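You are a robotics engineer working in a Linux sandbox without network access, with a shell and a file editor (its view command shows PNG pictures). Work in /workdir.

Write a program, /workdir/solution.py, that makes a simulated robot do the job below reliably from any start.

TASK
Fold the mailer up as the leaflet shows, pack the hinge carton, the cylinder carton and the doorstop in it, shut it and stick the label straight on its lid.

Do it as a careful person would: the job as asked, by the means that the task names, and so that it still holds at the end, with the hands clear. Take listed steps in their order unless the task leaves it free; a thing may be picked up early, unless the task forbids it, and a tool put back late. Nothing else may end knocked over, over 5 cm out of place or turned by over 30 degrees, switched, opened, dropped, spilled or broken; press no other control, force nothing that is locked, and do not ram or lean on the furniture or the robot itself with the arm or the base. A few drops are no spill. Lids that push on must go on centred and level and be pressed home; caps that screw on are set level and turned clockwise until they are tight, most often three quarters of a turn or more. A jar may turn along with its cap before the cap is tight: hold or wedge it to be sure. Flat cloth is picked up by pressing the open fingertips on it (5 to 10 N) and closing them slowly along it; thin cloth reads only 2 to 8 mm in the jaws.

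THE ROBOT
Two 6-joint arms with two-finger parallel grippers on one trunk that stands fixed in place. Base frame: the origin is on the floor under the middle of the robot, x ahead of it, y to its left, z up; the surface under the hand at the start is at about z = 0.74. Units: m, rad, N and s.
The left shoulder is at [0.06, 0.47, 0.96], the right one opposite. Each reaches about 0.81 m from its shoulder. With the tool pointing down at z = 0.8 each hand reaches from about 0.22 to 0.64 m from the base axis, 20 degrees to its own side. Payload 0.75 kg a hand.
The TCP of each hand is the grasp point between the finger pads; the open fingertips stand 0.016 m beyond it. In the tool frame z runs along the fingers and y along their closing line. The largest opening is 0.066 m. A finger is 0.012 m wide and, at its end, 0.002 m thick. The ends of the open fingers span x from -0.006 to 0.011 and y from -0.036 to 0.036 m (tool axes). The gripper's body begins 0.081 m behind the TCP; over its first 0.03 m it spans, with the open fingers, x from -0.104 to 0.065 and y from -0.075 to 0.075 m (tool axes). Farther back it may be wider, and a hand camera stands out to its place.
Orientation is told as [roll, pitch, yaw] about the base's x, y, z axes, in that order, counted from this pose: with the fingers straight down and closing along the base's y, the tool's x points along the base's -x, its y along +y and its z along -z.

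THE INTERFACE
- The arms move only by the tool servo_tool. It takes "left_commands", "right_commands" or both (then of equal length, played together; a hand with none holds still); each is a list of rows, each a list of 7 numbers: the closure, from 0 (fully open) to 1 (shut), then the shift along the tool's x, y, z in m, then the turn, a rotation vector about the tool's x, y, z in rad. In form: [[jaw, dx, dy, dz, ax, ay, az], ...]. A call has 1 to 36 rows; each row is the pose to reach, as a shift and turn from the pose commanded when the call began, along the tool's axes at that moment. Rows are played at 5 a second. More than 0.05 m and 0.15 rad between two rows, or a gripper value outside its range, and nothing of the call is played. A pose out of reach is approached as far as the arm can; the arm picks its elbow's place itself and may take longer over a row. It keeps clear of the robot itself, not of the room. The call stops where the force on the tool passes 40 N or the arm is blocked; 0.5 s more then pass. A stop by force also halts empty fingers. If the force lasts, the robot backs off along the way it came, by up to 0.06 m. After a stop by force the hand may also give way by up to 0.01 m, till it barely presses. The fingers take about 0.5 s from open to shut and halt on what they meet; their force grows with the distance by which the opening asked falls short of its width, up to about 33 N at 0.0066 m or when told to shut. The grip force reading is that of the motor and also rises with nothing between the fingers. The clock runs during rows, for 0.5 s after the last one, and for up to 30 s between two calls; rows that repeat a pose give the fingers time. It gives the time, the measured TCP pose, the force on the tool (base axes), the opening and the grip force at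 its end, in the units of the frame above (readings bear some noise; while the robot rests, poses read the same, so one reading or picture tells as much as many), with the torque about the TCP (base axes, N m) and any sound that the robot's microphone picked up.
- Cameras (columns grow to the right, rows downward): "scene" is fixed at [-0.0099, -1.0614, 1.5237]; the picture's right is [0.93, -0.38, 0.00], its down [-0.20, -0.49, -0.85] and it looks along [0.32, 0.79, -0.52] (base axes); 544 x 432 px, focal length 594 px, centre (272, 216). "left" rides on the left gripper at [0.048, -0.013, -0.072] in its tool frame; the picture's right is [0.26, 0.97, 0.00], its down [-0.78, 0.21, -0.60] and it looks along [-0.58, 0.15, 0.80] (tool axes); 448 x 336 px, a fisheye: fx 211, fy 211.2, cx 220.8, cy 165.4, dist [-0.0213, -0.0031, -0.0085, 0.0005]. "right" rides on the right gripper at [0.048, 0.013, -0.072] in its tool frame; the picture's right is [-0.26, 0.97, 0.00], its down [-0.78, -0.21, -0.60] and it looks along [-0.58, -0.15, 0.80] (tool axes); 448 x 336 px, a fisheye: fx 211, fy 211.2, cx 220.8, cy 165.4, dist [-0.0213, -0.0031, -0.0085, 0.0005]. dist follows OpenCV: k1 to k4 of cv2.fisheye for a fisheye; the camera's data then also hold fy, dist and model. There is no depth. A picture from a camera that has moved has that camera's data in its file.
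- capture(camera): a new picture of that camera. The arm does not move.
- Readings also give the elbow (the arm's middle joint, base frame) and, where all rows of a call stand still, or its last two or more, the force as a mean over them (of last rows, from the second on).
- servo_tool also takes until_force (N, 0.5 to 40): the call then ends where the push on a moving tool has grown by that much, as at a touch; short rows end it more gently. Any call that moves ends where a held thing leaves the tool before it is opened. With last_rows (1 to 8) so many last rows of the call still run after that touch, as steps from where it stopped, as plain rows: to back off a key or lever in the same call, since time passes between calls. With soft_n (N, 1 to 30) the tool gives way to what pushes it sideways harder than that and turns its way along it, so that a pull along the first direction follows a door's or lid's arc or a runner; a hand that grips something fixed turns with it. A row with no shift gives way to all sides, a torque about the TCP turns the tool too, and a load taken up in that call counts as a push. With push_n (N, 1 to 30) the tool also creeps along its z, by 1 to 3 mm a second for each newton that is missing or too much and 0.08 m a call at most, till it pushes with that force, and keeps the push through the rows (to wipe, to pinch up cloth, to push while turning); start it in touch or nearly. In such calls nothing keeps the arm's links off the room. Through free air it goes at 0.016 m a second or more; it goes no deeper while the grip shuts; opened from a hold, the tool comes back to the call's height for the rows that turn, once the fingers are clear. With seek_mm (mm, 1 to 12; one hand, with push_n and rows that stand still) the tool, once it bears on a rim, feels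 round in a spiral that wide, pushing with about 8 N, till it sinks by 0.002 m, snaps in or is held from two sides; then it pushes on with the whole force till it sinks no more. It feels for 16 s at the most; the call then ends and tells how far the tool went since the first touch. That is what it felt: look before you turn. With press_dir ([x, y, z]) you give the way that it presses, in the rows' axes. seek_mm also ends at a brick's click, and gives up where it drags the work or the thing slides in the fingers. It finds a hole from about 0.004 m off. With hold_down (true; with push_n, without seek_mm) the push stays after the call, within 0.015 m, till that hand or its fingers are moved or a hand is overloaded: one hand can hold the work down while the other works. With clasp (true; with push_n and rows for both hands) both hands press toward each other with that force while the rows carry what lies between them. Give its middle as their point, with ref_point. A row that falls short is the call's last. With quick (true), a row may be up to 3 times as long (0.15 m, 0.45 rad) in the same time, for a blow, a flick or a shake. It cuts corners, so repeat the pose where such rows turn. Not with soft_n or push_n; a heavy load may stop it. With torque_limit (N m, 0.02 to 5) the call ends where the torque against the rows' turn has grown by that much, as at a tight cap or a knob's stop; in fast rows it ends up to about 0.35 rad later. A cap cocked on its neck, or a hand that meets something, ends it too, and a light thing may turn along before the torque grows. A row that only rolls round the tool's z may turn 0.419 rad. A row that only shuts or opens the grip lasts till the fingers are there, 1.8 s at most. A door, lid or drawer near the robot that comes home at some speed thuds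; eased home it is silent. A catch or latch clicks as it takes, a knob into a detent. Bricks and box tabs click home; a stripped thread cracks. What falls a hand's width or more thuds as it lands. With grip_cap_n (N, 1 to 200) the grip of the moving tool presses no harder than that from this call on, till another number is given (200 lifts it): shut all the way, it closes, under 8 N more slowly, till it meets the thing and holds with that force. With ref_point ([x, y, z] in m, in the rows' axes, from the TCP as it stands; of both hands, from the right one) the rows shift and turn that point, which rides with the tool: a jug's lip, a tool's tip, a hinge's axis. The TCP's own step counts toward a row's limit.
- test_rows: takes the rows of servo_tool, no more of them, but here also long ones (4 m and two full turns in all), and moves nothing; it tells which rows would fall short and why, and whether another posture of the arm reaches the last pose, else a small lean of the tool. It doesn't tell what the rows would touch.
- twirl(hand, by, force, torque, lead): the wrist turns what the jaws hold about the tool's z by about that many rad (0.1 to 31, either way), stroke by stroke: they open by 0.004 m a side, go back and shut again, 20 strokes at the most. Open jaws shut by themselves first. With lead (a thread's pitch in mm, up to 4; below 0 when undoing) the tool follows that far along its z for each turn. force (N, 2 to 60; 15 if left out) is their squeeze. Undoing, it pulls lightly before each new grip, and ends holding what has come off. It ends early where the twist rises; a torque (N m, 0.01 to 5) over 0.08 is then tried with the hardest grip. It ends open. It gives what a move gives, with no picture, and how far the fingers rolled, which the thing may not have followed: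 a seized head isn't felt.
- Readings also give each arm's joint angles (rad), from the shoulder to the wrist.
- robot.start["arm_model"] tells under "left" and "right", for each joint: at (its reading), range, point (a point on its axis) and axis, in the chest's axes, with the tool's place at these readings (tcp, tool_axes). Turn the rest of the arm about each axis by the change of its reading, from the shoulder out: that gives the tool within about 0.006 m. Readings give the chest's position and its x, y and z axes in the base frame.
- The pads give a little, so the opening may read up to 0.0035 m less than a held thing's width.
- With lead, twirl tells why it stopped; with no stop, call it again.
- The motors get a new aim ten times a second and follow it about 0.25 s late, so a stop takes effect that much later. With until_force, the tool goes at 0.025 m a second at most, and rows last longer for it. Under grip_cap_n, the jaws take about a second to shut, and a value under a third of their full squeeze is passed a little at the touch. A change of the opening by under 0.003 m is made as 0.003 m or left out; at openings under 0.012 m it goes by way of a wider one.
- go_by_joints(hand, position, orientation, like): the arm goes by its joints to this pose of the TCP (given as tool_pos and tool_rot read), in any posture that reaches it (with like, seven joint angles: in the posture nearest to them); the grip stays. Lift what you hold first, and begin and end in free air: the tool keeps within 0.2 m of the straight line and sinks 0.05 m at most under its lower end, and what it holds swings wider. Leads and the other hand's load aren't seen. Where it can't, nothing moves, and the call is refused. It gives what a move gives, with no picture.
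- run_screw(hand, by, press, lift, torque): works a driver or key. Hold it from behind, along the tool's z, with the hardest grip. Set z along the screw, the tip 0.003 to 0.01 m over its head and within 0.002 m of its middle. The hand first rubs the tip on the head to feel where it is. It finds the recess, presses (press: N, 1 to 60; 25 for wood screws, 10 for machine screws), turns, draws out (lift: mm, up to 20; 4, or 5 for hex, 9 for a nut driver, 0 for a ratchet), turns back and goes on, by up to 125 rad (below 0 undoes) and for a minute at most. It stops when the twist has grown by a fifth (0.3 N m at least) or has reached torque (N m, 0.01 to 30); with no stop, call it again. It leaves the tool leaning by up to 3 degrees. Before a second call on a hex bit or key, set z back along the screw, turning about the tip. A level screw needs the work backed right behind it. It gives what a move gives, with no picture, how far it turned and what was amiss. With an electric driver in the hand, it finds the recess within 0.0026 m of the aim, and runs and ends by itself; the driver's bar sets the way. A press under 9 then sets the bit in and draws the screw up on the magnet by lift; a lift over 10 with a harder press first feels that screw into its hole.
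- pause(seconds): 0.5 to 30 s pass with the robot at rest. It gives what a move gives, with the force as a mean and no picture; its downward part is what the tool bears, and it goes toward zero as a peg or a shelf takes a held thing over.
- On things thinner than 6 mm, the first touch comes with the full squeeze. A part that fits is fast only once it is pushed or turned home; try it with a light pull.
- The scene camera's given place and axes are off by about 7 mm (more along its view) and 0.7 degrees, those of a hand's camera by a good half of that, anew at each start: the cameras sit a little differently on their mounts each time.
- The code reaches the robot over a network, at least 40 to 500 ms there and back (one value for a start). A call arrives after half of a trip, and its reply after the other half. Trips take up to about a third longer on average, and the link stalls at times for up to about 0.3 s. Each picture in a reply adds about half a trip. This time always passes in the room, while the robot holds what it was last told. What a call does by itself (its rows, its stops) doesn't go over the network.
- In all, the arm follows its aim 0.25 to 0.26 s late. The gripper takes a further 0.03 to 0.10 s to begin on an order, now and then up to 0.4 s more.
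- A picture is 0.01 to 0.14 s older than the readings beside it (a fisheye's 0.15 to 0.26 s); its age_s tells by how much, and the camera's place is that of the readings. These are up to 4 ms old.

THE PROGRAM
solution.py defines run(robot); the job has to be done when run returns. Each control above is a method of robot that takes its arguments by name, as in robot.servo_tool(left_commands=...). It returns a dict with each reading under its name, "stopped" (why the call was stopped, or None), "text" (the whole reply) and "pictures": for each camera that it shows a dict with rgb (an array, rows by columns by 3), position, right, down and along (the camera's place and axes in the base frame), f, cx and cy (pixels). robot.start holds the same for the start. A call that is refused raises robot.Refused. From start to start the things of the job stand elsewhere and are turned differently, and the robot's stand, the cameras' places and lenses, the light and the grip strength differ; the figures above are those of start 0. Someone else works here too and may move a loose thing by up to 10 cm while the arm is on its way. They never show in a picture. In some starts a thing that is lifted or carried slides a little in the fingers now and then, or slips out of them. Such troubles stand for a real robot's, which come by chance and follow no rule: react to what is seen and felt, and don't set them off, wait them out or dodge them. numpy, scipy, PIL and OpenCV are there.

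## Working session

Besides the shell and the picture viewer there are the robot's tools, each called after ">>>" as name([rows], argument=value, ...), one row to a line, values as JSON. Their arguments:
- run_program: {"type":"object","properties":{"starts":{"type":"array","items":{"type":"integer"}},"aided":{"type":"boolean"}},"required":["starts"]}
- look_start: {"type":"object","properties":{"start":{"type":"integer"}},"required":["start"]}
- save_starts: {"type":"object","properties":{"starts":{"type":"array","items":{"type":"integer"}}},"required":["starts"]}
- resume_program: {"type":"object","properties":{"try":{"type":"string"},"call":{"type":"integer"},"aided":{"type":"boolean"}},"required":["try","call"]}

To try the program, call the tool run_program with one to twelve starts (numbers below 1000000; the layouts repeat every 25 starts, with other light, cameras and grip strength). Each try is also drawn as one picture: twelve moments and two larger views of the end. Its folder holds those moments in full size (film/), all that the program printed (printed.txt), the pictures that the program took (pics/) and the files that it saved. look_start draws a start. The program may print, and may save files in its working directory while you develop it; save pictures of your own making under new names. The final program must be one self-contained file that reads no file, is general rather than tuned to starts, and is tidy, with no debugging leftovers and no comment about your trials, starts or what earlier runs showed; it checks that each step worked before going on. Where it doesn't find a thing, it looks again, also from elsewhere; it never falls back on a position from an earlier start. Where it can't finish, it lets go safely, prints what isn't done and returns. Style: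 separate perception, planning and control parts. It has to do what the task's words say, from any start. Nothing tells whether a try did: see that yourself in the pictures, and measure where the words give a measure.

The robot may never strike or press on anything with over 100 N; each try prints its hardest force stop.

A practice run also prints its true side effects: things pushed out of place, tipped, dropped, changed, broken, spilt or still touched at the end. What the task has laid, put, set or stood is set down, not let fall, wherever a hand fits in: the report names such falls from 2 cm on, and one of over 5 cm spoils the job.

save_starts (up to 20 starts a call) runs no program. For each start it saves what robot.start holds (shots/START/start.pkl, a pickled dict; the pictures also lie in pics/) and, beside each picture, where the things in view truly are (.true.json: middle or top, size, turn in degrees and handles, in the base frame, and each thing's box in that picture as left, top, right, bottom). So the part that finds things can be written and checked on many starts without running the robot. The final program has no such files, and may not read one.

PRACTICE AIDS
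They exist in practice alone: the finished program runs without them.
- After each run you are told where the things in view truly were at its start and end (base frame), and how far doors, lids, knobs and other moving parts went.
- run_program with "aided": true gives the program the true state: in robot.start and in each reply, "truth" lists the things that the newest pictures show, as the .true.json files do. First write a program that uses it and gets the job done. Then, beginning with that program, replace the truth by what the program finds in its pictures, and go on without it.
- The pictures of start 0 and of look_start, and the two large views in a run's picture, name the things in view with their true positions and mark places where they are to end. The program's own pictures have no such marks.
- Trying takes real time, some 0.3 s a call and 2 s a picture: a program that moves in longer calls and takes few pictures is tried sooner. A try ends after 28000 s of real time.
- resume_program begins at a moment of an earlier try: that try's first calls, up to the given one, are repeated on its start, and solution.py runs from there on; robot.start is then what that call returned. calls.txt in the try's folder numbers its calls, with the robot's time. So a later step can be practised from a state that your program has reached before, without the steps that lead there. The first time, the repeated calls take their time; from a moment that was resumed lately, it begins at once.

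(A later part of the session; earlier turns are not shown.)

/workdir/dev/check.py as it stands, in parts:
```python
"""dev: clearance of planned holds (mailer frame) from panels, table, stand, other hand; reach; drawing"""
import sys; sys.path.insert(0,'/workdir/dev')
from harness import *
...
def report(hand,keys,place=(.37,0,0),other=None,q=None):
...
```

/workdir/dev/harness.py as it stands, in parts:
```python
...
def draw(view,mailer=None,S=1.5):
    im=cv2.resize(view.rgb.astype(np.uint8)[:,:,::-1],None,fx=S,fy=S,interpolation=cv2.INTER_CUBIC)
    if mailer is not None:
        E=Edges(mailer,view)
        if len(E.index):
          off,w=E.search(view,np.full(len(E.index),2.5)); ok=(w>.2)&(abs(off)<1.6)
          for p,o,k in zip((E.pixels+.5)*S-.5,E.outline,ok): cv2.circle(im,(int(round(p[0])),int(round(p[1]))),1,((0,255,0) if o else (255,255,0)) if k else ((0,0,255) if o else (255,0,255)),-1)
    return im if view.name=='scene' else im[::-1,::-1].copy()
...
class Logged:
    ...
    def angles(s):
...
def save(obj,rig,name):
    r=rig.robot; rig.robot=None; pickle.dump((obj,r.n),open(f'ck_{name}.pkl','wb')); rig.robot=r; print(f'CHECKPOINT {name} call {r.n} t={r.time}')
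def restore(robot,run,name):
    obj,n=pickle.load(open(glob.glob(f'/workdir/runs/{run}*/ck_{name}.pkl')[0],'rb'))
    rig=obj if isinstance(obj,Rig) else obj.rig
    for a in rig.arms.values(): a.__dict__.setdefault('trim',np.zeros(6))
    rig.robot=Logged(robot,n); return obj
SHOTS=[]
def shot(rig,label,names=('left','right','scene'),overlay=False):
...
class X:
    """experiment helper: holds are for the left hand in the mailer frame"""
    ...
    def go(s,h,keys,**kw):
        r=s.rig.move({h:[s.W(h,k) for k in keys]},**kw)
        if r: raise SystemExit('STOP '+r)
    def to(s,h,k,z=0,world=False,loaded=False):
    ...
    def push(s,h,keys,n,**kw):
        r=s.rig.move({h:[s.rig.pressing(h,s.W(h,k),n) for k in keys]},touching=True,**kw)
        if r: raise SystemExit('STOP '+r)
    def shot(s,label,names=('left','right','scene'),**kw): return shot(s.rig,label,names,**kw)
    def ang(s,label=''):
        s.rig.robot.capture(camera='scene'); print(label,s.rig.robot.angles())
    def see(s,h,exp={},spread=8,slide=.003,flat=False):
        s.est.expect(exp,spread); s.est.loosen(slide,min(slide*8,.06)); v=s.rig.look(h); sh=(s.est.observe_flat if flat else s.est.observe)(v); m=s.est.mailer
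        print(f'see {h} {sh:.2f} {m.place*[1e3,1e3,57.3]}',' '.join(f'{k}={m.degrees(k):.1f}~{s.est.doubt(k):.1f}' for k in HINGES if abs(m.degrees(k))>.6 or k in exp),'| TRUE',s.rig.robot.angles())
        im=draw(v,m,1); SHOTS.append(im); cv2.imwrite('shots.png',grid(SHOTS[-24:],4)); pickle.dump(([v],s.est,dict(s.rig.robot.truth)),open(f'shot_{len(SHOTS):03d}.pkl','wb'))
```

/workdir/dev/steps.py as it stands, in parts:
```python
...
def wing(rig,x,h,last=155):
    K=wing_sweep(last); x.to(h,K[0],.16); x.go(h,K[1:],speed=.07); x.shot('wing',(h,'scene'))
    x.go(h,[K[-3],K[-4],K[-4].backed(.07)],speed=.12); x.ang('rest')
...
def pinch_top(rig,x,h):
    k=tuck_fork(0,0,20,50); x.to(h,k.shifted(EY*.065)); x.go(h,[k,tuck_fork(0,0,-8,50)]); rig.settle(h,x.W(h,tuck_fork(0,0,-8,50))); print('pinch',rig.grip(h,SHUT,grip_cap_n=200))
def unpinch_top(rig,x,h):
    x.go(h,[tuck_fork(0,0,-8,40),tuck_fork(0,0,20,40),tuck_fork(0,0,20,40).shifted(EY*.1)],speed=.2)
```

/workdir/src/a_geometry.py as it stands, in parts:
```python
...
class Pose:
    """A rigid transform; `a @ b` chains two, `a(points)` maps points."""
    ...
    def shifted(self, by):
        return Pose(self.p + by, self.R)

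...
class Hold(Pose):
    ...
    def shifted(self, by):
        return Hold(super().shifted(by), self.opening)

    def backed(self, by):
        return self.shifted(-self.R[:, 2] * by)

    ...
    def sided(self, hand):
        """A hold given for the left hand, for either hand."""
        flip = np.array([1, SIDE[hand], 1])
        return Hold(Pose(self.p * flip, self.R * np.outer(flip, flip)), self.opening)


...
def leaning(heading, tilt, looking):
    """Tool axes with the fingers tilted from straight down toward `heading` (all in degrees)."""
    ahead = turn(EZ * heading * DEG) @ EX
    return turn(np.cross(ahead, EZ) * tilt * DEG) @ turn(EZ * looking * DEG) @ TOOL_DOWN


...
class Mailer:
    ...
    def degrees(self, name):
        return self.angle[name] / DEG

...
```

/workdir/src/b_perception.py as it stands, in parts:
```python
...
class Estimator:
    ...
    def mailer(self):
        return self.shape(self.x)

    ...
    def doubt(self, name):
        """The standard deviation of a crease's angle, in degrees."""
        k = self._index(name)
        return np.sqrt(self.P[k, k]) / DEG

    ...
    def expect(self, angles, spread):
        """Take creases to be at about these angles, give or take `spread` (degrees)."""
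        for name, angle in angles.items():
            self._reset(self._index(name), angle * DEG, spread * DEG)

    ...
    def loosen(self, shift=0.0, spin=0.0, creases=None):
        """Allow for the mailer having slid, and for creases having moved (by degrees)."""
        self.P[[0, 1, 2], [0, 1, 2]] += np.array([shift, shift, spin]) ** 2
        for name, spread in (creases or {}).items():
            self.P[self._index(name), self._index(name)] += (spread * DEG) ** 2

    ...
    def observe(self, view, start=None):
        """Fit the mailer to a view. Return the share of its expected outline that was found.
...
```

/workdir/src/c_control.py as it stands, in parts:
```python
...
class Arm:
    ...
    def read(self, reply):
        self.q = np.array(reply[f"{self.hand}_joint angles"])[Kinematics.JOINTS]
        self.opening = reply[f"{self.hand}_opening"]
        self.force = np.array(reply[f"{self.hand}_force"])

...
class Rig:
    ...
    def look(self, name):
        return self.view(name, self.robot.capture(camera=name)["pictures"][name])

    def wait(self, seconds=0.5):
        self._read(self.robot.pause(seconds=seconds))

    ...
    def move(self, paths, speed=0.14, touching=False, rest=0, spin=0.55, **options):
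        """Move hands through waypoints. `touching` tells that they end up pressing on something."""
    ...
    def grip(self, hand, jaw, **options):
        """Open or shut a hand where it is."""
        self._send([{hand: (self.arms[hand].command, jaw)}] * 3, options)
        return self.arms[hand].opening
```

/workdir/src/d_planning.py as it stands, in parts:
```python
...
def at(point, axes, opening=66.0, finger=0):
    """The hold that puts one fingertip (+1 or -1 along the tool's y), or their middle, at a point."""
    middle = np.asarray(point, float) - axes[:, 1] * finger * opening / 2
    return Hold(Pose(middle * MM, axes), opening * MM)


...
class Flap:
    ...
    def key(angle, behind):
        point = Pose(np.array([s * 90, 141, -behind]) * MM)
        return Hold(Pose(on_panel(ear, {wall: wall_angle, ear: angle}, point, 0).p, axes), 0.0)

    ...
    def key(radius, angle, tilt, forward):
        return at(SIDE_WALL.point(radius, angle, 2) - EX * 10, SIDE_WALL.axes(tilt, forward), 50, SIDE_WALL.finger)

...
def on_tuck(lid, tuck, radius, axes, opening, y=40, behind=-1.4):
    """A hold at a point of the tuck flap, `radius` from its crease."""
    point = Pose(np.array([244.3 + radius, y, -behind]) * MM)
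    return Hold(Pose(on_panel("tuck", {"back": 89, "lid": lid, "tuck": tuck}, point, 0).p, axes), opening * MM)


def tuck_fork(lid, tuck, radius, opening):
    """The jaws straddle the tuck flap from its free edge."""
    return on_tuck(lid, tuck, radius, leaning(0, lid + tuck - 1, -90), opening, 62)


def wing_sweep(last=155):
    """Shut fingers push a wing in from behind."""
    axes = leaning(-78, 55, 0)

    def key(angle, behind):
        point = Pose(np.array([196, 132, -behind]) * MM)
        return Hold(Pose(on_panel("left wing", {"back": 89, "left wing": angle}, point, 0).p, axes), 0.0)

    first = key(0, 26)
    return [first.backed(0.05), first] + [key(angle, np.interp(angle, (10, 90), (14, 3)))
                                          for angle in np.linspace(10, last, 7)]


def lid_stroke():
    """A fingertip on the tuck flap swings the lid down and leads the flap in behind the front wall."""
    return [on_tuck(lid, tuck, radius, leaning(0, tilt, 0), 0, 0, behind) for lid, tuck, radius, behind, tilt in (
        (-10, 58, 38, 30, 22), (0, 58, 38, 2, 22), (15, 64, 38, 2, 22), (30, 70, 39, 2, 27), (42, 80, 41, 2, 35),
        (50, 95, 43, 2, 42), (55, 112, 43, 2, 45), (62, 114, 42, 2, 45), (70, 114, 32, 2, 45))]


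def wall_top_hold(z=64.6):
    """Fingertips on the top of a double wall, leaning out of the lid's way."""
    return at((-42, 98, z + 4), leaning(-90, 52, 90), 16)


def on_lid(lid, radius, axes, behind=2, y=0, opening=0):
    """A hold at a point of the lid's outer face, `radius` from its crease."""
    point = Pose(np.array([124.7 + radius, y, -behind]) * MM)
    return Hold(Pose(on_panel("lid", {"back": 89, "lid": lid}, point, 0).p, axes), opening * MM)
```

>>> resume_program(try="053_start21", call=370, aided=true)

```text
start 21: the program ran to its end; ended at 487 s after 50 calls; force stops 0; side effects: order box right side is still touched; picture: runs/054_start21/film.png
truly, at the start (base frame, m): mailer middle [0.353, -0.014, 0.741], turned -85.0 degrees; hinge carton middle [0.369, 0.321, 0.749], turned 62.0 degrees; mailer inside top [0.357, -0.014, 0.743], turned -85.0 degrees; cylinder carton middle [0.471, 0.327, 0.75], turned -37.0 degrees; doorstop middle [0.607, 0.208, 0.75], turned -28.0 degrees; label middle [0.446, -0.392, 0.815], turned -84.0 degrees; mailer right outer wall middle [0.365, -0.149, 0.741], turned to 0.0 degrees (shut 90.0, open 0.0); mailer right front ear middle [0.272, -0.149, 0.741], turned to -0.0 degrees (shut 90.0, open 0.0); mailer right wall top middle [0.368, -0.184, 0.741], turned to 0.0 degrees (shut 90.0, open 0.0); mailer front wall middle [0.26, -0.023, 0.741], turned to 0.0 degrees (shut 90.0, open 0.0); mailer right back ear middle [0.455, -0.133, 0.741], turned to 0.0 degrees (shut 90.0, open 0.0); mailer right inner wall middle [0.371, -0.218, 0.741], turned to 0.0 degrees (shut 90.0, open 0.0); mailer back wall middle [0.445, -0.006, 0.741], turned to -0.0 degrees (shut 90.0, open 0.0);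 mailer left outer wall middle [0.341, 0.12, 0.741], turned to 0.0 degrees (shut 90.0, open 0.0); mailer left front ear middle [0.25, 0.104, 0.741], turned to -0.0 degrees (shut 90.0, open 0.0); mailer right lid wing middle [0.547, -0.113, 0.741], turned to 0.0 degrees (shut 90.0, open 0.0)
truly, at the end (base frame, m): mailer middle [0.369, 0.005, 0.741], turned -94.0 degrees; hinge carton middle [0.371, 0.05, 0.752], turned -4.0 degrees; mailer inside top [0.373, 0.005, 0.743], turned -94.0 degrees; cylinder carton middle [0.471, 0.327, 0.75], turned -37.0 degrees; doorstop middle [0.607, 0.208, 0.75], turned -28.0 degrees; label middle [0.446, -0.392, 0.815], turned -84.0 degrees; mailer right wall top middle [0.363, -0.094, 0.805], turned to 80.8 degrees (shut 90.0, open 0.0); mailer right outer wall middle [0.362, -0.098, 0.773], turned to 90.4 degrees (shut 90.0, open 0.0); mailer front wall middle [0.308, 0.009, 0.773], turned to 89.4 degrees (shut 90.0, open 0.0); mailer right inner wall middle [0.363, -0.091, 0.774], turned to 98.4 degrees (shut 90.0, open 0.0); mailer right lid wing middle [0.397, -0.095, 0.864], turned to 75.4 degrees (shut 90.0, open 0.0); mailer left front ear middle [0.342, 0.107, 0.772], turned to 89.5 degrees (shut 90.0, open 0.0); mailer left wall top middle [0.376, 0.105, 0.805], turned to 81.0 degrees (shut 90.0, open 0.0); mailer lid middle [0.427, 0.001, 0.864], turned to 1.7 degrees (shut 90.0, open 0.0); mailer left inner wall middle [0.376, 0.101, 0.775], turned to 98.3 degrees (shut 90.0, open 0.0); mailer left outer wall middle [0.377, 0.108, 0.773], turned to 89.6 degrees (shut 90.0, open 0.0)
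truly, parts that move: mailer right outer wall turns from 90 (shut) to 0 (open) degrees: 0 at the start, 0 to 90.4 on the way, 90.4 at the end; mailer right front ear turns from 90 (shut) to 0 (open) degrees: -0 at the start, -0 to -0 on the way, -0 at the end; mailer right wall top turns from 90 (shut) to 0 (open) degrees: 0 at the start, 0 to 80.8 on the way, 80.8 at the end; mailer front wall turns from 90 (shut) to 0 (open) degrees: 0 at the start, 0 to 89.4 on the way, 89.4 at the end; mailer right back ear turns from 90 (shut) to 0 (open) degrees: 0 at the start, 0 to 90.3 on the way, 89.6 at the end; mailer right inner wall turns from 90 (shut) to 0 (open) degrees: 0 at the start, 0 to 98.5 on the way, 98.4 at the end; mailer back wall turns from 90 (shut) to 0 (open) degrees: -0 at the start, -0 to 91.2 on the way, 91.1 at the end; mailer left outer wall turns from 90 (shut) to 0 (open) degrees: 0 at the start, 0 to 89.6 on the way, 89.6 at the end
 left outer=90.9~0.5 left top=81.0~1.0 left inner=99.0~1.0 left wing=75.0~5.0 right front ear=90.0~1.0 right back ear=90.0~1.0 right outer=90.2~0.6 right top=81.0~1.0 right inner=99.0~1.0 right wing=75.0~5.0 | TRUE mailer [0.368, 0.003, 0.741] -4.0 t0 Rtop=81 Router=90 Rinner=98 Rwing=76 front=89 Lwing=74 tuck=52 Ltop=81 back=91
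held | mailer [0.368, 0.003, 0.741] -4.0 t0 Rtop=81 Router=90 Rinner=98 Rwing=76 front=89 Lwing=74 tuck=52 back=91 Ltop=81 | l:[-66.5 111.1 198.6] Fz-4 o65.5 r:[-41.2 -96.6  68.5] Fz10 o16.1
CHECKPOINT held call 377 t=468.1
lid mailer [0.369, 0.004, 0.741] -4.0 t0 tuck=52 Rtop=81 Router=90 Rinner=98 Rwing=76 front=89 Lwing=74 back=91 Ltop=81
lid mailer [0.369, 0.004, 0.741] -4.0 t0 tuck=57 Rtop=81 Router=90 Rinner=98 Rwing=76 lid=7 front=89 Lwing=74 back=91 Ltop=81
lid mailer [0.369, 0.004, 0.741] -4.0 t0 tuck=59 Rtop=81 Router=90 Rinner=98 Rwing=76 lid=14 front=89 Lwing=74 back=91 Ltop=81
lid | mailer [0.369, 0.004, 0.741] -4.0 t0 tuck=70 Rtop=81 Router=90 Rinner=98 Rwing=76 lid=16 front=89 Lwing=74 back=91 Ltop=81 | l:[-10.5   1.4 184.7] Fz2 o0.0 r:[-39.8 -95.7  68.5] Fz6 o16.1
lid mailer [0.369, 0.004, 0.741] -4.0 t0 tuck=83 Rtop=81 Router=90 Rinner=98 Rwing=76 lid=16 front=89 Lwing=74 back=91 Ltop=81
lid mailer [0.369, 0.004, 0.741] -4.0 t0 Rtop=81 Router=90 Rinner=98 tuck=52 Rwing=75 lid=2 front=89 Lwing=74 Ltop=81 back=91
lid | mailer [0.369, 0.005, 0.741] -4.0 t0 Rtop=81 Router=90 Rinner=98 Rwing=75 tuck=52 lid=2 front=89 Lwing=74 Ltop=81 back=91 | l:[-50.4   0.9 140.5] Fz1 o0.0 r:[-39.8 -95.7  68.5] Fz7 o16.3
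lid mailer [0.369, 0.005, 0.741] -4.0 t0 Rtop=81 Router=90 Rinner=98 Rwing=75 tuck=52 front=89 lid=2 Lwing=74 Ltop=81 Lfront ear=90
lid mailer [0.369, 0.005, 0.741] -4.0 t0 Rtop=81 Router=90 Rinner=98 Rwing=75 front=89 lid=2 tuck=52 Ltop=81 Lwing=74 Lfront ear=90
lid | mailer [0.369, 0.005, 0.741] -4.0 t0 Rtop=81 Router=90 Rinner=98 front=89 Rwing=75 lid=2 tuck=52 Ltop=81 Lfront ear=90 Lwing=74 | l:[-47.1   0.3  98.6] Fz2 o0.0 r:[-39.2 -95.1  69. ] Fz7 o16.3
lid mailer [0.369, 0.005, 0.741] -4.0 t0 Rtop=81 Router=90 Rinner=98 front=89 Rwing=75 lid=2 Ltop=81 Lfront ear=90 Linner=98 tuck=52
lid mailer [0.369, 0.005, 0.741] -4.0 t0 Rtop=81 Router=90 Rinner=98 front=89 Rwing=75 Lfront ear=90 Ltop=81 lid=2 Linner=98 Louter=90
in | mailer [0.369, 0.005, 0.741] -4.0 t0 Rtop=81 Router=90 front=89 Rinner=98 Rwing=75 Lfront ear=90 Ltop=81 lid=2 Linner=98 Louter=90 | l:[-51.1   0.1  77.7] Fz3 o0.0 r:[-39.5 -95.4  68.1] Fz8 o16.3
```

```bash
cd /workdir
python - <<'EOF'
s=open('src/d_planning.py').read()
s=s.replace("axes = leaning(-78, 55, 0)","axes = leaning(-72, 55, 180)").replace("def wing_sweep(last=155)","def wing_sweep(last=175)")
s=s.replace("Pose(np.array([196, 132, -behind]) * MM)","Pose(np.array([196, 134, -behind]) * MM)")
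open('src/d_planning.py','w').write(s)
EOF
cat > tmp/t1.py <<'EOF'
import sys; sys.path.insert(0,'/workdir/dev')
from check import *
T={'front':89,'back':89}
for h in HANDS: T.update({f'{h} front ear':90,f'{h} back ear':90,f'{h} outer':90,f'{h} top':81,f'{h} inner':99})
P=(.36,0,0)
report('left',[(k,{**T,'left wing':w}) for k,w in zip(wing_sweep(),[0,0,*np.linspace(10,175,7)])],P,other=tuck_fork(0,0,-8,0).sided('right'))
EOF
python tmp/t1.py | cut -c1-170
```

```text
[ 78.6 173.  164.1]    o 0 z143/143 st 999 q3 2.10 q4 1.5 q5 0.68 q6 2.3 oth103
[ 91.2 134.  135.4]    o 0 z114/114 st 225 q3 2.01 q4 1.6 q5 0.62 q6 2.2 oth83 Lwing:f++1 Lwing:f-+6
[ 71.7 136.  135.7]    o 0 z115/115 st 205 q3 2.08 q4 1.7 q5 0.61 q6 2.2 oth81 Lwing:f+-2 Lwing:f-+2
[ 47.5 132.4 136.2]    o 0 z115/115 st 181 q3 2.16 q4 1.8 q5 0.59 q6 2.1 oth79 Lwing:f++1 Lwing:f-+4
[ 29.1 116.9 136.5]    o 0 z115/115 st 163 q3 2.19 q4 1.9 q5 0.55 q6 2.1 oth68 Lwing:f++2 Lwing:f-+3
[ 21.7  94.6 136.6]    o 0 z115/115 st 155 q3 2.16 q4 1.9 q5 0.50 q6 2.1 oth53 Lwing:f++1 Lwing:f-+2
[ 25.3  74.8 136.6]    o 0 z115/115 st 159 q3 2.10 q4 1.9 q5 0.47 q6 2.1 oth40 Lwing:f++1 Lwing:f-+1
[ 37.6  58.9 136.3]    o 0 z115/115 st 171 q3 2.02 q4 1.9 q5 0.45 q6 2.2 oth31 Lwing:f+-0 Lwing:f--0
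[ 55.8  50.5 136. ]    o 0 z115/115 st 189 q3 1.94 q4 1.8 q5 0.45 q6 2.3 oth24 lid:f--1 lid:f++1 tuck:f++3 tuck:body+7 Lwing:f--2 Lwing:f+-1
```

```bash
cd /workdir; python - <<'EOF'
s=open('src/d_planning.py').read()
s=s.replace("first = key(0, 26)","first = key(0, 33)")
open('src/d_planning.py','w').write(s)
EOF
cat >> dev/steps.py <<'EOF'
def stroke(rig,x,h=L):
    A=lambda t:leaning(0,t,0)
    K=[on_tuck(l,t,r,A(ti),0,0,b) for l,t,r,b,ti in ((-14,55,30,30,22),(0,55,30,2,22),(24,60,30,2,22),(38,65,31,2,28),(45,70,32,2,33),(48,85,34,2,38),(52,100,36,2,42),(55,112,38,2,45),(62,114,38,2,45),(70,114,30,2,45))]
    x.to(h,K[0])
    for i,k in enumerate(K[1:]):
        x.go(h,[k],speed=.05); rig.robot.capture(camera='right')
        if i in(2,6): x.shot('lid',(R,'scene'))
        else: x.ang('lid')
    x.shot('in',(L,R,'scene'))
EOF
cat > solution.py <<'EOF'
import sys; sys.path.insert(0,'/workdir/dev')
from steps import *
import harness
def run(robot):
    rig=restore(robot,'049','one'); x=X(rig); see=lambda *a,**k:(x.est.expect(a[1],8),x.est.loosen(.004,.02),print(x.est.observe(rig.look(a[0])),x.est.mailer.place*[1e3,1e3,57.3],x.est.mailer.degrees('lid')))
    a0=Logged.angles; Logged.angles=lambda s:' '.join(w for w in a0(s).replace(' ear','ear').split(' ') if not any(k in w for k in('top','outer','inner','ear','front')))
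    x.to(L,at((-20,160,170),leaning(0,10,180))); see(R,{'lid':0})
    pinch_top(rig,x,R); wing(rig,x,L,174); x.est.expect({'left wing':86},5)
    unpinch_top(rig,x,R); pinch_top(rig,x,L); wing(rig,x,R,174); x.est.expect({'right wing':86},5); see(R,{})
    x.to(R,wall_top_hold(90)); x.go(R,[wall_top_hold(70)]); x.push(R,[wall_top_hold()],6,speed=.03); save(rig,rig,'wings')
    x.go(L,[tuck_fork(0,0,-8,12),tuck_fork(0,0,16,12)],speed=.06); rig.grip(L,SHUT)
    x.go(L,[tuck_fork(l,t,16,0) for l,t in ((-12,22),(-20,45),(-26,65),(-31,85),(-34,100),(-35,116))],speed=.06,spin=.4,touching=True); x.shot('tuck',(L,'scene'))
    x.go(L,[tuck_fork(l,t,16,0) for l,t in ((-25,90),(-10,70),(10,60))],speed=.06,spin=.4,touching=True); x.go(L,[tuck_fork(10,60,16,30),tuck_fork(10,60,75,30)]); x.shot('free',(L,'scene')); save(rig,rig,'tucked')
    x.est.expect({'tuck':56},5); stroke(rig,x)
    k=rig.aim(L); rig.move({L:[k.backed(.05).shifted(EZ*.03)]},speed=.05); rig.robot.capture(camera='right'); x.shot('let go',(L,'scene'))
    x.est.expect({'tuck':100,'lid':65},5); A=leaning(0,15,0)
    x.to(L,on_lid(60,100,A,25)); x.go(L,[on_lid(l,100,A) for l in (65,80)],speed=.04); x.ang('80'); x.push(L,[on_lid(91,104,A,1)],6,speed=.03,rest=2); x.shot('pressed',(L,R,'scene'))
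    x.go(L,[on_lid(91,104,A,60)],speed=.06); rig.wait(2); x.shot('free',(L,R,'scene')); save(rig,rig,'shut')
EOF
```

```text
(no output)
```

>>> resume_program(try="049_start21", call=316, aided=true)

```text
start 21: the program ran to its end; ended at 518 s after 93 calls; force stops 0; side effects: order box right side is still touched; picture: runs/055_start21/film.png
truly, at the start (base frame, m): mailer middle [0.353, -0.014, 0.741], turned -85.0 degrees; hinge carton middle [0.369, 0.321, 0.749], turned 62.0 degrees; mailer inside top [0.357, -0.014, 0.743], turned -85.0 degrees; cylinder carton middle [0.471, 0.327, 0.75], turned -37.0 degrees; doorstop middle [0.607, 0.208, 0.75], turned -28.0 degrees; label middle [0.446, -0.392, 0.815], turned -84.0 degrees; mailer right outer wall middle [0.365, -0.149, 0.741], turned to 0.0 degrees (shut 90.0, open 0.0); mailer right front ear middle [0.272, -0.149, 0.741], turned to -0.0 degrees (shut 90.0, open 0.0); mailer right wall top middle [0.368, -0.184, 0.741], turned to 0.0 degrees (shut 90.0, open 0.0); mailer front wall middle [0.26, -0.023, 0.741], turned to 0.0 degrees (shut 90.0, open 0.0); mailer right back ear middle [0.455, -0.133, 0.741], turned to 0.0 degrees (shut 90.0, open 0.0); mailer right inner wall middle [0.371, -0.218, 0.741], turned to 0.0 degrees (shut 90.0, open 0.0); mailer back wall middle [0.445, -0.006, 0.741], turned to -0.0 degrees (shut 90.0, open 0.0); mailer left outer wall middle [0.341, 0.12, 0.741], turned to 0.0 degrees (shut 90.0, open 0.0); mailer left front ear middle [0.25, 0.104, 0.741], turned to -0.0 degrees (shut 90.0, open 0.0); mailer right lid wing middle [0.547, -0.113, 0.741], turned to 0.0 degrees (shut 90.0, open 0.0)
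truly, at the end (base frame, m): mailer middle [0.402, -0.002, 0.741], turned -100.0 degrees; hinge carton middle [0.405, 0.041, 0.752], turned -9.0 degrees; mailer inside top [0.406, -0.003, 0.743], turned -100.0 degrees; cylinder carton middle [0.471, 0.327, 0.75], turned -37.0 degrees; doorstop middle [0.607, 0.208, 0.75], turned -28.0 degrees; label middle [0.446, -0.392, 0.815], turned -84.0 degrees; mailer tuck flap middle [0.377, 0.002, 0.91], turned to 58.1 degrees (shut 90.0, open 0.0); mailer right wall top middle [0.386, -0.101, 0.805], turned to 81.0 degrees (shut 90.0, open 0.0); mailer right outer wall middle [0.385, -0.104, 0.773], turned to 89.6 degrees (shut 90.0, open 0.0); mailer right inner wall middle [0.386, -0.097, 0.775], turned to 98.2 degrees (shut 90.0, open 0.0); mailer right lid wing middle [0.397, -0.097, 0.846], turned to 84.8 degrees (shut 90.0, open 0.0); mailer front wall middle [0.341, 0.008, 0.773], turned to 89.5 degrees (shut 90.0, open 0.0); mailer lid middle [0.433, -0.008, 0.857], turned to 28.3 degrees (shut 90.0, open 0.0); mailer left lid wing middle [0.428, 0.088, 0.846], turned to 86.9 degrees (shut 90.0, open 0.0); mailer left wall top middle [0.419, 0.096, 0.805], turned to 81.0 degrees (shut 90.0, open 0.0); mailer left front ear middle [0.385, 0.102, 0.772], turned to 89.5 degrees (shut 90.0, open 0.0)
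truly, parts that move: mailer right outer wall turns from 90 (shut) to 0 (open) degrees: 0 at the start, 0 to 90.4 on the way, 89.6 at the end; mailer right front ear turns from 90 (shut) to 0 (open) degrees: -0 at the start, -0 to -0 on the way, -0 at the end; mailer right wall top turns from 90 (shut) to 0 (open) degrees: 0 at the start, 0 to 81 on the way, 81 at the end; mailer front wall turns from 90 (shut) to 0 (open) degrees: 0 at the start, 0 to 89.5 on the way, 89.5 at the end; mailer right back ear turns from 90 (shut) to 0 (open) degrees: 0 at the start, 0 to 89.6 on the way, 89.6 at the end; mailer right inner wall turns from 90 (shut) to 0 (open) degrees: 0 at the start, 0 to 98.5 on the way, 98.2 at the end; mailer back wall turns from 90 (shut) to 0 (open) degrees: -0 at the start, -0 to 91.2 on the way, 90.1 at the end; mailer left outer wall turns from 90 (shut) to 0 (open) degrees: 0 at the start, 0 to 89.6 on the way, 89.6 at the end
0.6166666666666667 [363.4   8.6  -2.7] -1.8857665750132975
pinch 0.0021
wing | mailer [0.36, 0.0, 0.742] -4.0 t0 back=89 Lwing=170 | l:[ 52.6  49.6 136.2] Fz2 o0.0 r:[ 66.7 -64.3 176.8] Fz0 o2.1
rest mailer [0.36, 0.0, 0.742] -4.0 t0 Lwing=87 back=89
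pinch 0.0017
wing | mailer [0.366, 0.003, 0.743] -2.0 t1 Rwing=164 lid=-1 Lwing=87 back=89 | l:[ 67.1  65.4 177.3] Fz-2 o1.7 r:[ 51.9 -50.8 134. ] Fz2 o0.0
rest mailer [0.366, 0.002, 0.744] -3.0 t2 Lwing=87 lid=-1 Rwing=83
0.5878787878787879 [366.7   7.2  -1.5] 0.2086103868815809
CHECKPOINT wings call 351 t=471.6
tuck | mailer [0.37, 0.003, 0.742] -4.0 t0 tuck=107 Lwing=87 lid=-21 Rwing=83 back=89 | l:[116.7  58.3 173. ] Fz8 o1.7 r:[-38.5 -95.6  69.4] Fz6 o16.1
free | mailer [0.366, 0.006, 0.741] -3.0 t0 Rwing=83 tuck=54 Lwing=87 lid=1 back=91 | l:[-24.9  62.7 206.9] Fz-4 o29.8 r:[-38.8 -95.7  67.6] Fz3 o16.0
CHECKPOINT tucked call 360 t=484.1
lid mailer [0.366, 0.006, 0.741] -3.0 t0 tuck=54 Rwing=83 lid=1 Lwing=87 back=91
lid mailer [0.366, 0.006, 0.742] -3.0 t0 tuck=65 Rwing=83 lid=19 Lwing=87 back=91
lid | mailer [0.366, 0.006, 0.741] -3.0 t0 tuck=75 Rwing=85 lid=28 Lwing=87 back=91 | l:[-39.4   0.7 159.9] Fz1 o0.0 r:[-38.2 -95.4  68. ] Fz5 o16.0
lid mailer [0.366, 0.006, 0.741] -3.0 t0 tuck=79 Rwing=87 lid=35 Lwing=87 back=91
lid mailer [0.366, 0.006, 0.741] -3.0 t0 tuck=88 Rwing=88 lid=39 Lwing=87
lid mailer [0.366, 0.006, 0.741] -3.0 t0 tuck=99 Rwing=88 lid=44 Lwing=88
lid | mailer [0.367, 0.006, 0.741] -3.0 t0 tuck=108 Rwing=88 lid=46 Lwing=88 | l:[-50.2  -1.3  99.8] Fz6 o0.0 r:[-38.2 -95.4  68. ] Fz2 o16.0
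lid mailer [0.372, 0.006, 0.741] -2.0 t0 Rwing=84 tuck=58 lid=20 Lwing=87
lid mailer [0.372, 0.006, 0.741] -2.0 t0 Rwing=84 tuck=58 lid=20 Lwing=87
in | mailer [0.372, 0.006, 0.741] -2.0 t0 Rwing=84 tuck=58 lid=20 Lwing=87 | l:[-50.4   1.2  76.6] Fz3 o0.0 r:[-38.5 -95.6  67.1] Fz3 o16.0
let go | mailer [0.372, 0.006, 0.741] -2.0 t0 Rwing=83 tuck=58 lid=20 Lwing=87 back=91 | l:[-87.2   1.7 138.9] Fz-5 o0.0 r:[-38.5 -95.6  67.1] Fz4 o16.0
80 mailer [0.398, -0.002, 0.741] -10.0 t0 tuck=92 Rwing=88 lid=58 Lwing=88
pressed | mailer [0.402, -0.002, 0.741] -10.0 t0 Rwing=85 tuck=58 lid=28 Lwing=87 | l:[-42.    1.   60.9] Fz3 o0.0 r:[-38.5 -95.8  66.5] Fz1 o16.0
free | mailer [0.402, -0.002, 0.741] -10.0 t0 tuck=58 Rwing=85 lid=28 Lwing=87 | l:[-41.4  -0.1 125.7] Fz-4 o0.0 r:[-38.5 -95.8  66.5] Fz4 o16.0
CHECKPOINT shut call 409 t=517.7
```

```bash
cd /workdir
python - <<'EOF'
s=open('src/d_planning.py').read()
i=s.index('def lid_stroke'); j=s.index('def wall_top_hold')
s=s[:i]+s[j:]+'''

def lid_swing():
    """Shut fingers swing the lid down by its outer face, so that the wings go in."""
    def key(lid, behind):
        return on_lid(lid, 100, leaning(-55, np.interp(lid, (0, 60), (45, 10)), np.interp(lid, (0, 60), (-145, -145))), behind, 55)

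    return [key(0, 35).shifted(EZ * 0.04), key(0, 30)] + [key(lid, 4) for lid in (0, 15, 30, 45, 60, 72, 84)]


def lid_cradle():
    """One finger folds the tuck flap and leads it in behind the front wall; the other shuts the lid."""
    def both(lid, tuck, radius, off):
        rear = on_lid(lid, 100, np.eye(3), off, 25).p / MM
        front = on_tuck(lid, tuck, radius, np.eye(3), 0, 25, 1).p / MM
        x, _, z = rear - front
        return at((rear + front) / 2, leaning(0, np.arctan2(z, x) / DEG, 90), np.hypot(x, z))

    def rear_only(lid, tilt):
        return at(on_lid(lid, 100, np.eye(3), 0, 25).p / MM, leaning(0, tilt, 90), 30, -1)

    fold = [both(*row) for row in ((47, 56, 30, 10), (49, 66, 30, 9), (51, 82, 30, 7), (53, 98, 30, 4),
                                   (55, 113, 30, 1), (62, 114, 30, 0), (70, 112, 28, 0))]
    return [fold[0].backed(0.04)] + fold, [rear_only(77, 15), rear_only(85, -8), rear_only(91, -10)]
'''
open('src/d_planning.py','w').write(s)
EOF
cat > tmp/t1.py <<'EOF'
import sys; sys.path.insert(0,'/workdir/dev')
from check import *
T={'front':89,'back':89,'left wing':87,'right wing':87}
for h in HANDS: T.update({f'{h} front ear':90,f'{h} back ear':90,f'{h} outer':90,f'{h} top':81,f'{h} inner':99})
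P=(.36,0,0); O=wall_top_hold().sided('right')
report('left',[(k,{**T,'tuck':56,'lid':l}) for k,l in zip(lid_swing(),[0,0,0,15,30,45,60,72,84])],P,other=O)
a,b=lid_cradle(); print()
report('left',[(k,{**T,'tuck':t,'lid':l}) for k,(l,t) in zip(a+b,[(47,56),(47,56),(49,66),(51,82),(53,98),(55,113),(62,114),(70,112),(77,97),(85,92),(91,90)])],P,other=O)
print(); report('left',[(tuck_fork(l,t,16,0),{**T,'lid':l,'tuck':t}) for l,t in ((0,0),(-12,40),(-17,80),(-17,113))],P,other=O)
print(); report('left',[(wall_top_hold(),{**T,'lid':l,'tuck':t}) for l,t in ((45,56),(60,56),(72,56),(84,56),(91,90))],P)
EOF
python tmp/t1.py | cut -c1-170
```

```text
[100.7  55.  203.9]    o 0 z203/210 st 999 q3 1.68 q4 0.4 q5 0.38 q6 -2.1 oth139
[ 95.7  55.  164. ]    o 0 z163/170 st 999 q3 1.74 q4 0.5 q5 0.27 q6 -2.2 oth127 lid:f--7 lid:f++2 tuck:f--10 tuck:b--1 Lwing:f-+5
[ 69.7  55.  164.5]    o 0 z163/170 st 999 q3 1.83 q4 0.5 q5 0.23 q6 -2.1 oth127 lid:f--5 lid:f+-5 tuck:f+-8 tuck:f--7 Lwing:f-+1
[ 43.7  55.  162.9]    o 0 z162/186 st 999 q3 1.77 q4 0.1 q5 0.42 q6 -1.8 oth125 lid:f--6 lid:f+-5 tuck:f--8 tuck:f+-5 Lwing:f-+8
[ 18.8  55.  154.7]    o 0 z154/194 st 999 q3 1.70 q4 0.0 q5 0.62 q6 -1.6 oth113 lid:f--5 lid:f+-1 tuck:f--5 tuck:f+-1
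[ -3.   55.  140.3]    o 0 z140/195 st 999 q3 1.62 q4 -0.0 q5 0.80 q6 -1.6 oth93 lid:f-+0 lid:f++1 tuck:f-+1 tuck:f++4
[-20.3  55.  120.7]    o 0 z120/190 st 999 q3 1.53 q4 -0.0 q5 0.96 q6 -1.5 oth70 lid:f-+1 lid:f++2 tuck:f-+7
[-30.2  55.  102.3]    o 0 z102/172 st 138 q3 1.58 q4 -0.0 q5 0.90 q6 -1.5 oth71 lid:f-+2 lid:f++2
[-36.   55.   82.1]    o 0 z 82/152 st 117 q3 1.61 q4 -0.0 q5 0.84 q6 -1.5 oth74 lid:f-+3 lid:f++3

[-26.2  25.  183. ]    o52 z182/260 st 999 q3 1.05 q4 0.0 q5 1.48 q6 2.6 oth93
[-27.3  25.  143. ]    o52 z142/220 st 999 q3 1.14 q4 0.0 q5 1.37 q6 2.6 oth88 lid:f-+8 tuck:f++1
[-29.7  25.  136.9]    o50 z134/212 st 999 q3 1.25 q4 -0.1 q5 1.25 q6 2.6 oth88 lid:f-+7 tuck:f++1
[-30.8  25.  129.2]    o46 z123/190 st 999 q3 1.38 q4 -0.3 q5 1.10 q6 2.8 oth81 lid:f-+5 tuck:f++1
[-30.8  25.  121.9]    o40 z113/165 st 128 q3 1.49 q4 -0.5 q5 1.00 q6 3.0 oth68 lid:f-+3 tuck:f++1
[-30.1  25.  115.8]    o33 z105/139 st 117 NOIK oth63 lid:f-+1 tuck:f++1 tuck:f-+7
[-35.6  25.  103.6]    o31 z 92/113 st  33 NOIK oth62 lid:f-+0 tuck:f++1 tuck:f-+6
[-40.6  25.   90.6]    o30 z 78/ 92 st   3 NOIK oth62 lid:f-+0 tuck:f++1 tuck:f-+8
[-48.6  25.   86.3]    o30 z 82/148 st  93 q3 1.47 q4 -0.3 q5 0.99 q6 2.9 oth63 lid:f-+0 tuck:f++6
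[-51.6  25.   78.5]    o30 z 76/151 st 108 q3 1.24 q4 0.1 q5 1.26 q6 2.5 oth62 lid:f--0
[-52.2  25.   68.6]    o30 z 66/138 st 106 q3 1.22 q4 0.2 q5 1.27 q6 2.5 oth62 front:f++6 lid:f--0

[ 65.   62.  200.2]    o 0 z200/278 st 999 q3 0.69 q4 0.0 q5 1.67 q6 -0.7 oth114 tuck:f+-1 tuck:f--1
[ 82.2  62.  195.4]    o 0 z194/236 st 999 q3 1.22 q4 -0.4 q5 1.13 q6 -0.5 oth80 tuck:f+-1 tuck:f--1
[ 85.4  62.  185.8]    o 0 z158/158 st 999 q3 1.60 q4 -1.3 q5 0.96 q6 0.4 oth75 tuck:f--1 tuck:f+-1
[ 83.6  62.  176.9]    o 0 z 90/ 90 st 146 q3 1.66 q4 -1.9 q5 1.40 q6 0.9 oth53 tuck:f+-1 tuck:f--1

[-42.   98.   68.6]    o16 z 40/ 40 st  67 q3 2.20 q4 1.8 q5 0.69 q6 0.6  Lfront ear:f++2 Lfront ear:f-+3 Louter:f++0 Louter:f-+0 Ltop:f+-1 Ltop:f--1 Linner:f++2 Linner:f
[-42.   98.   68.6]    o16 z 40/ 40 st  67 q3 2.20 q4 1.8 q5 0.69 q6 0.6  Lfront ear:f++2 Lfront ear:f-+3 Louter:f++0 Louter:f-+0 Ltop:f+-1 Ltop:f--1 Linner:f++2 Linner:f
[-42.   98.   68.6]    o16 z 40/ 40 st  67 q3 2.20 q4 1.8 q5 0.69 q6 0.6  Lfront ear:f++2 Lfront ear:f-+3 Louter:f++0 Louter:f-+0 Ltop:f+-1 Ltop:f--1 Linner:f++2 Linner:f
[-42.   98.   68.6]    o16 z 40/ 40 st  67 q3 2.20 q4 1.8 q5 0.69 q6 0.6  lid:f-+4 lid:f++5 Lfront ear:f++2 Lfront ear:f-+3 Louter:f++0 Louter:f-+0 Ltop:f+-1 Ltop:f--1 Li
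[-42.   98.   68.6]    o16 z 40/ 40 st  67 q3 2.20 q4 1.8 q5 0.69 q6 0.6  lid:f++6 lid:f-+6 Lfront ear:f++2 Lfront ear:f-+3 Louter:f++0 Louter:f-+0 Ltop:f+-1 Ltop:f--1 Li
```

```bash
cd /workdir; python - <<'EOF'
s=open('src/d_planning.py').read()
s=s.replace("return on_lid(lid, 100, leaning(-55, np.interp(lid, (0, 60), (45, 10)), np.interp(lid, (0, 60), (-145, -145))), behind, 55)","return on_lid(lid, 100, leaning(-105, 50, 0), behind, 70)")
s=s.replace("return [key(0, 35).shifted(EZ * 0.04), key(0, 30)] + [key(lid, 4) for lid in (0, 15, 30, 45, 60, 72, 84)]","return [key(0, 30).backed(0.06), key(0, 30)] + [key(lid, 4) for lid in (0, 15, 30, 45, 60, 72, 84)]")
s=s.replace("rear = on_lid(lid, 100, np.eye(3), off, 25).p / MM","rear = on_lid(lid, np.interp(lid, (50, 70), (100, 90)), np.eye(3), off, 45).p / MM")
s=s.replace("on_tuck(lid, tuck, radius, np.eye(3), 0, 25, 1)","on_tuck(lid, tuck, radius, np.eye(3), 0, 45, 1)")
s=s.replace("np.arctan2(z, x) / DEG, 90)","np.arctan2(z, x) / DEG, -90)")
s=s.replace("at(on_lid(lid, 100, np.eye(3), 0, 25).p / MM, leaning(0, tilt, 90), 30, -1)","at(on_lid(lid, 90, np.eye(3), 0, 45).p / MM, leaning(0, tilt, -90), 34, 1)")
open('src/d_planning.py','w').write(s)
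EOF
python tmp/t1.py | cut -c1-150 | head -22
```

```text
[107.6 114.4 202.6]    o 0 z192/192 st 999 q3 1.33 q4 0.9 q5 1.25 q6 0.1 oth175
[ 95.7  70.  164. ]    o 0 z154/154 st 999 q3 1.33 q4 1.0 q5 1.14 q6 0.1 oth145
[ 69.7  70.  164.5]    o 0 z154/154 st 999 q3 1.46 q4 1.0 q5 1.08 q6 0.0 oth145 lid:f+-4 lid:f--3 tuck:f--2 tuck:f++2 Lwing:f+-2 Lwing:f-+5
[ 43.7  70.  162.9]    o 0 z153/153 st 999 q3 1.58 q4 1.0 q5 1.03 q6 -0.0 oth145 lid:f+-1 lid:f--0 tuck:f++3 tuck:f-+3 Lwing:f++0 Lwing:f-+7
[ 18.8  70.  154.7]    o 0 z144/144 st 999 q3 1.69 q4 1.1 q5 0.98 q6 -0.1 oth144 lid:f+-0 lid:f-+0 tuck:f++7 tuck:f-+7 Lwing:f++2
[ -3.   70.  140.3]    o 0 z130/130 st 999 q3 1.79 q4 1.1 q5 0.92 q6 -0.1 oth140 lid:f++0 lid:f-+1 Lwing:f++4
[-20.3  70.  120.7]    o 0 z111/111 st 161 q3 1.86 q4 1.2 q5 0.88 q6 -0.2 oth145 lid:f++1 lid:f-+2 Lwing:f++7
[-30.2  70.  102.3]    o 0 z 92/ 92 st 135 q3 1.90 q4 1.3 q5 0.84 q6 -0.3 oth134 lid:f++2 lid:f-+3
[-36.   70.   82.1]    o 0 z 72/ 72 st 130 q3 1.92 q4 1.3 q5 0.82 q6 -0.4 oth124 lid:f++2 lid:f-+3

[-26.2  45.  183. ]    o52 z182/260 st 999 q3 1.11 q4 0.0 q5 1.46 q6 -0.6 oth95
[-27.3  45.  143. ]    o52 z142/220 st 999 q3 1.20 q4 0.0 q5 1.34 q6 -0.6 oth67 lid:f++8 tuck:f-+1
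[-29.7  45.  136.9]    o50 z134/212 st 999 q3 1.31 q4 -0.1 q5 1.22 q6 -0.5 oth62 lid:f++7 tuck:f-+1
[-30.6  45.  129.1]    o46 z123/191 st 999 q3 1.43 q4 -0.3 q5 1.09 q6 -0.4 oth58 lid:f++6 tuck:f-+1
[-30.2  45.  121.5]    o40 z113/168 st 128 q3 1.52 q4 -0.5 q5 0.99 q6 -0.2 oth58 lid:f++3 tuck:f-+1
[-29.1  45.  115. ]    o33 z105/146 st 120 q3 1.59 q4 -0.7 q5 0.94 q6 0.0 oth51 lid:f++1 tuck:f-+1
[-33.   45.  102.1]    o34 z 92/130 st  99 q3 1.62 q4 -0.7 q5 0.92 q6 0.1 oth42 lid:f++1 tuck:f-+1
[-35.9  45.   88.8]    o35 z 78/120 st  40 q3 1.62 q4 -0.7 q5 0.89 q6 0.1 oth42 lid:f++1 tuck:f-+1
[-40.8  45.   83.3]    o34 z 78/145 st  97 q3 1.50 q4 -0.3 q5 0.97 q6 -0.3 oth41 lid:f++0 lid:f-+7 tuck:f-+1
[-43.6  45.   77.8]    o34 z 75/150 st 114 q3 1.26 q4 0.1 q5 1.25 q6 -0.6 oth41 lid:f+-0 lid:f-+4 tuck:f-+3
[-44.1  45.   68.9]    o34 z 66/138 st 114 q3 1.25 q4 0.2 q5 1.26 q6 -0.7 oth41 front:f-+7 lid:f+-0 lid:f-+5 tuck:f-+6
```

```bash
cd /workdir; cat >> dev/harness.py <<'EOF'
def brief():
    a0=Logged.angles; Logged.angles=lambda s:' '.join(w for w in a0(s).replace(' ear','ear').split(' ') if not any(k in w for k in('top','outer','inner','ear','front')))
    def see(s,h,exp={},spread=8,slide=.003):
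        s.est.expect(exp,spread); s.est.loosen(slide,min(slide*8,.06)); v=s.rig.look(h); sh=s.est.observe(v); m=s.est.mailer
        print(f'see {h} {sh:.2f} {m.place*[1e3,1e3,57.3]}',' '.join(f'{k}={m.degrees(k):.1f}~{s.est.doubt(k):.1f}' for k in exp),'| TRUE',s.rig.robot.angles())
        im=draw(v,m,1); SHOTS.append(im); pickle.dump(([v],s.est,dict(s.rig.robot.truth)),open(f'shot_{len(SHOTS):03d}.pkl','wb'))
    X.see=see
EOF
cat > solution.py <<'EOF'
import sys; sys.path.insert(0,'/workdir/dev')
from steps import *
def run(robot):
    rig=restore(robot,'055','wings'); x=X(rig); brief()
    x.go(L,[tuck_fork(0,0,-8,12),tuck_fork(0,0,16,12)],speed=.06); rig.grip(L,SHUT)
    x.go(L,[tuck_fork(l,t,16,0) for l,t in ((-8,20),(-13,40),(-17,80),(-17,114))],speed=.06,spin=.45,touching=True); x.ang('tuck')
    x.go(L,[tuck_fork(l,t,16,0) for l,t in ((-12,85),(0,60))],speed=.06,spin=.45,touching=True); x.go(L,[tuck_fork(0,60,16,30),tuck_fork(0,60,75,30)]); x.ang('free')
    x.go(R,[wall_top_hold(95)]); x.to(L,at((-70,90,190),leaning(-20,25,-20))); x.see(L,{'tuck':56,'lid':0}); x.see(R,{'tuck':56,'lid':0})
    x.go(R,[wall_top_hold(70)]); x.push(R,[wall_top_hold()],11,speed=.03); save(rig,rig,'tucked')
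    K=lid_swing(); x.to(L,K[0]); x.go(L,K[1:6],speed=.07); x.ang('45'); x.go(L,K[6:],speed=.07); x.shot('84',(R,'scene'))
    x.go(L,[K[-2],K[-3],K[-4],K[-5],K[-5].backed(.05)],speed=.1); x.shot('rest',(R,'scene'))
    x.est.expect({'lid':46},3); a,b=lid_cradle(); x.to(L,a[0]); x.see(L,{'lid':46,'tuck':56}); save(rig,rig,'swung')
    for i,k in enumerate(a[1:]):
        x.go(L,[k],speed=.04,touching=True); rig.robot.capture(camera='right')
        if i in(4,6): x.shot('lid',(R,'scene'))
        else: x.ang('lid')
    x.go(L,b[:2],speed=.04,touching=True); x.ang('85'); x.push(L,b[2:],6,speed=.03,rest=2); x.shot('pressed',(L,R,'scene'))
    x.go(L,[b[2].backed(.06)],speed=.06); x.go(R,[wall_top_hold(110)]); rig.wait(2); x.shot('free',(L,R,'scene')); save(rig,rig,'shut'); print(rig.heard)
EOF
```

```text
(no output)
```

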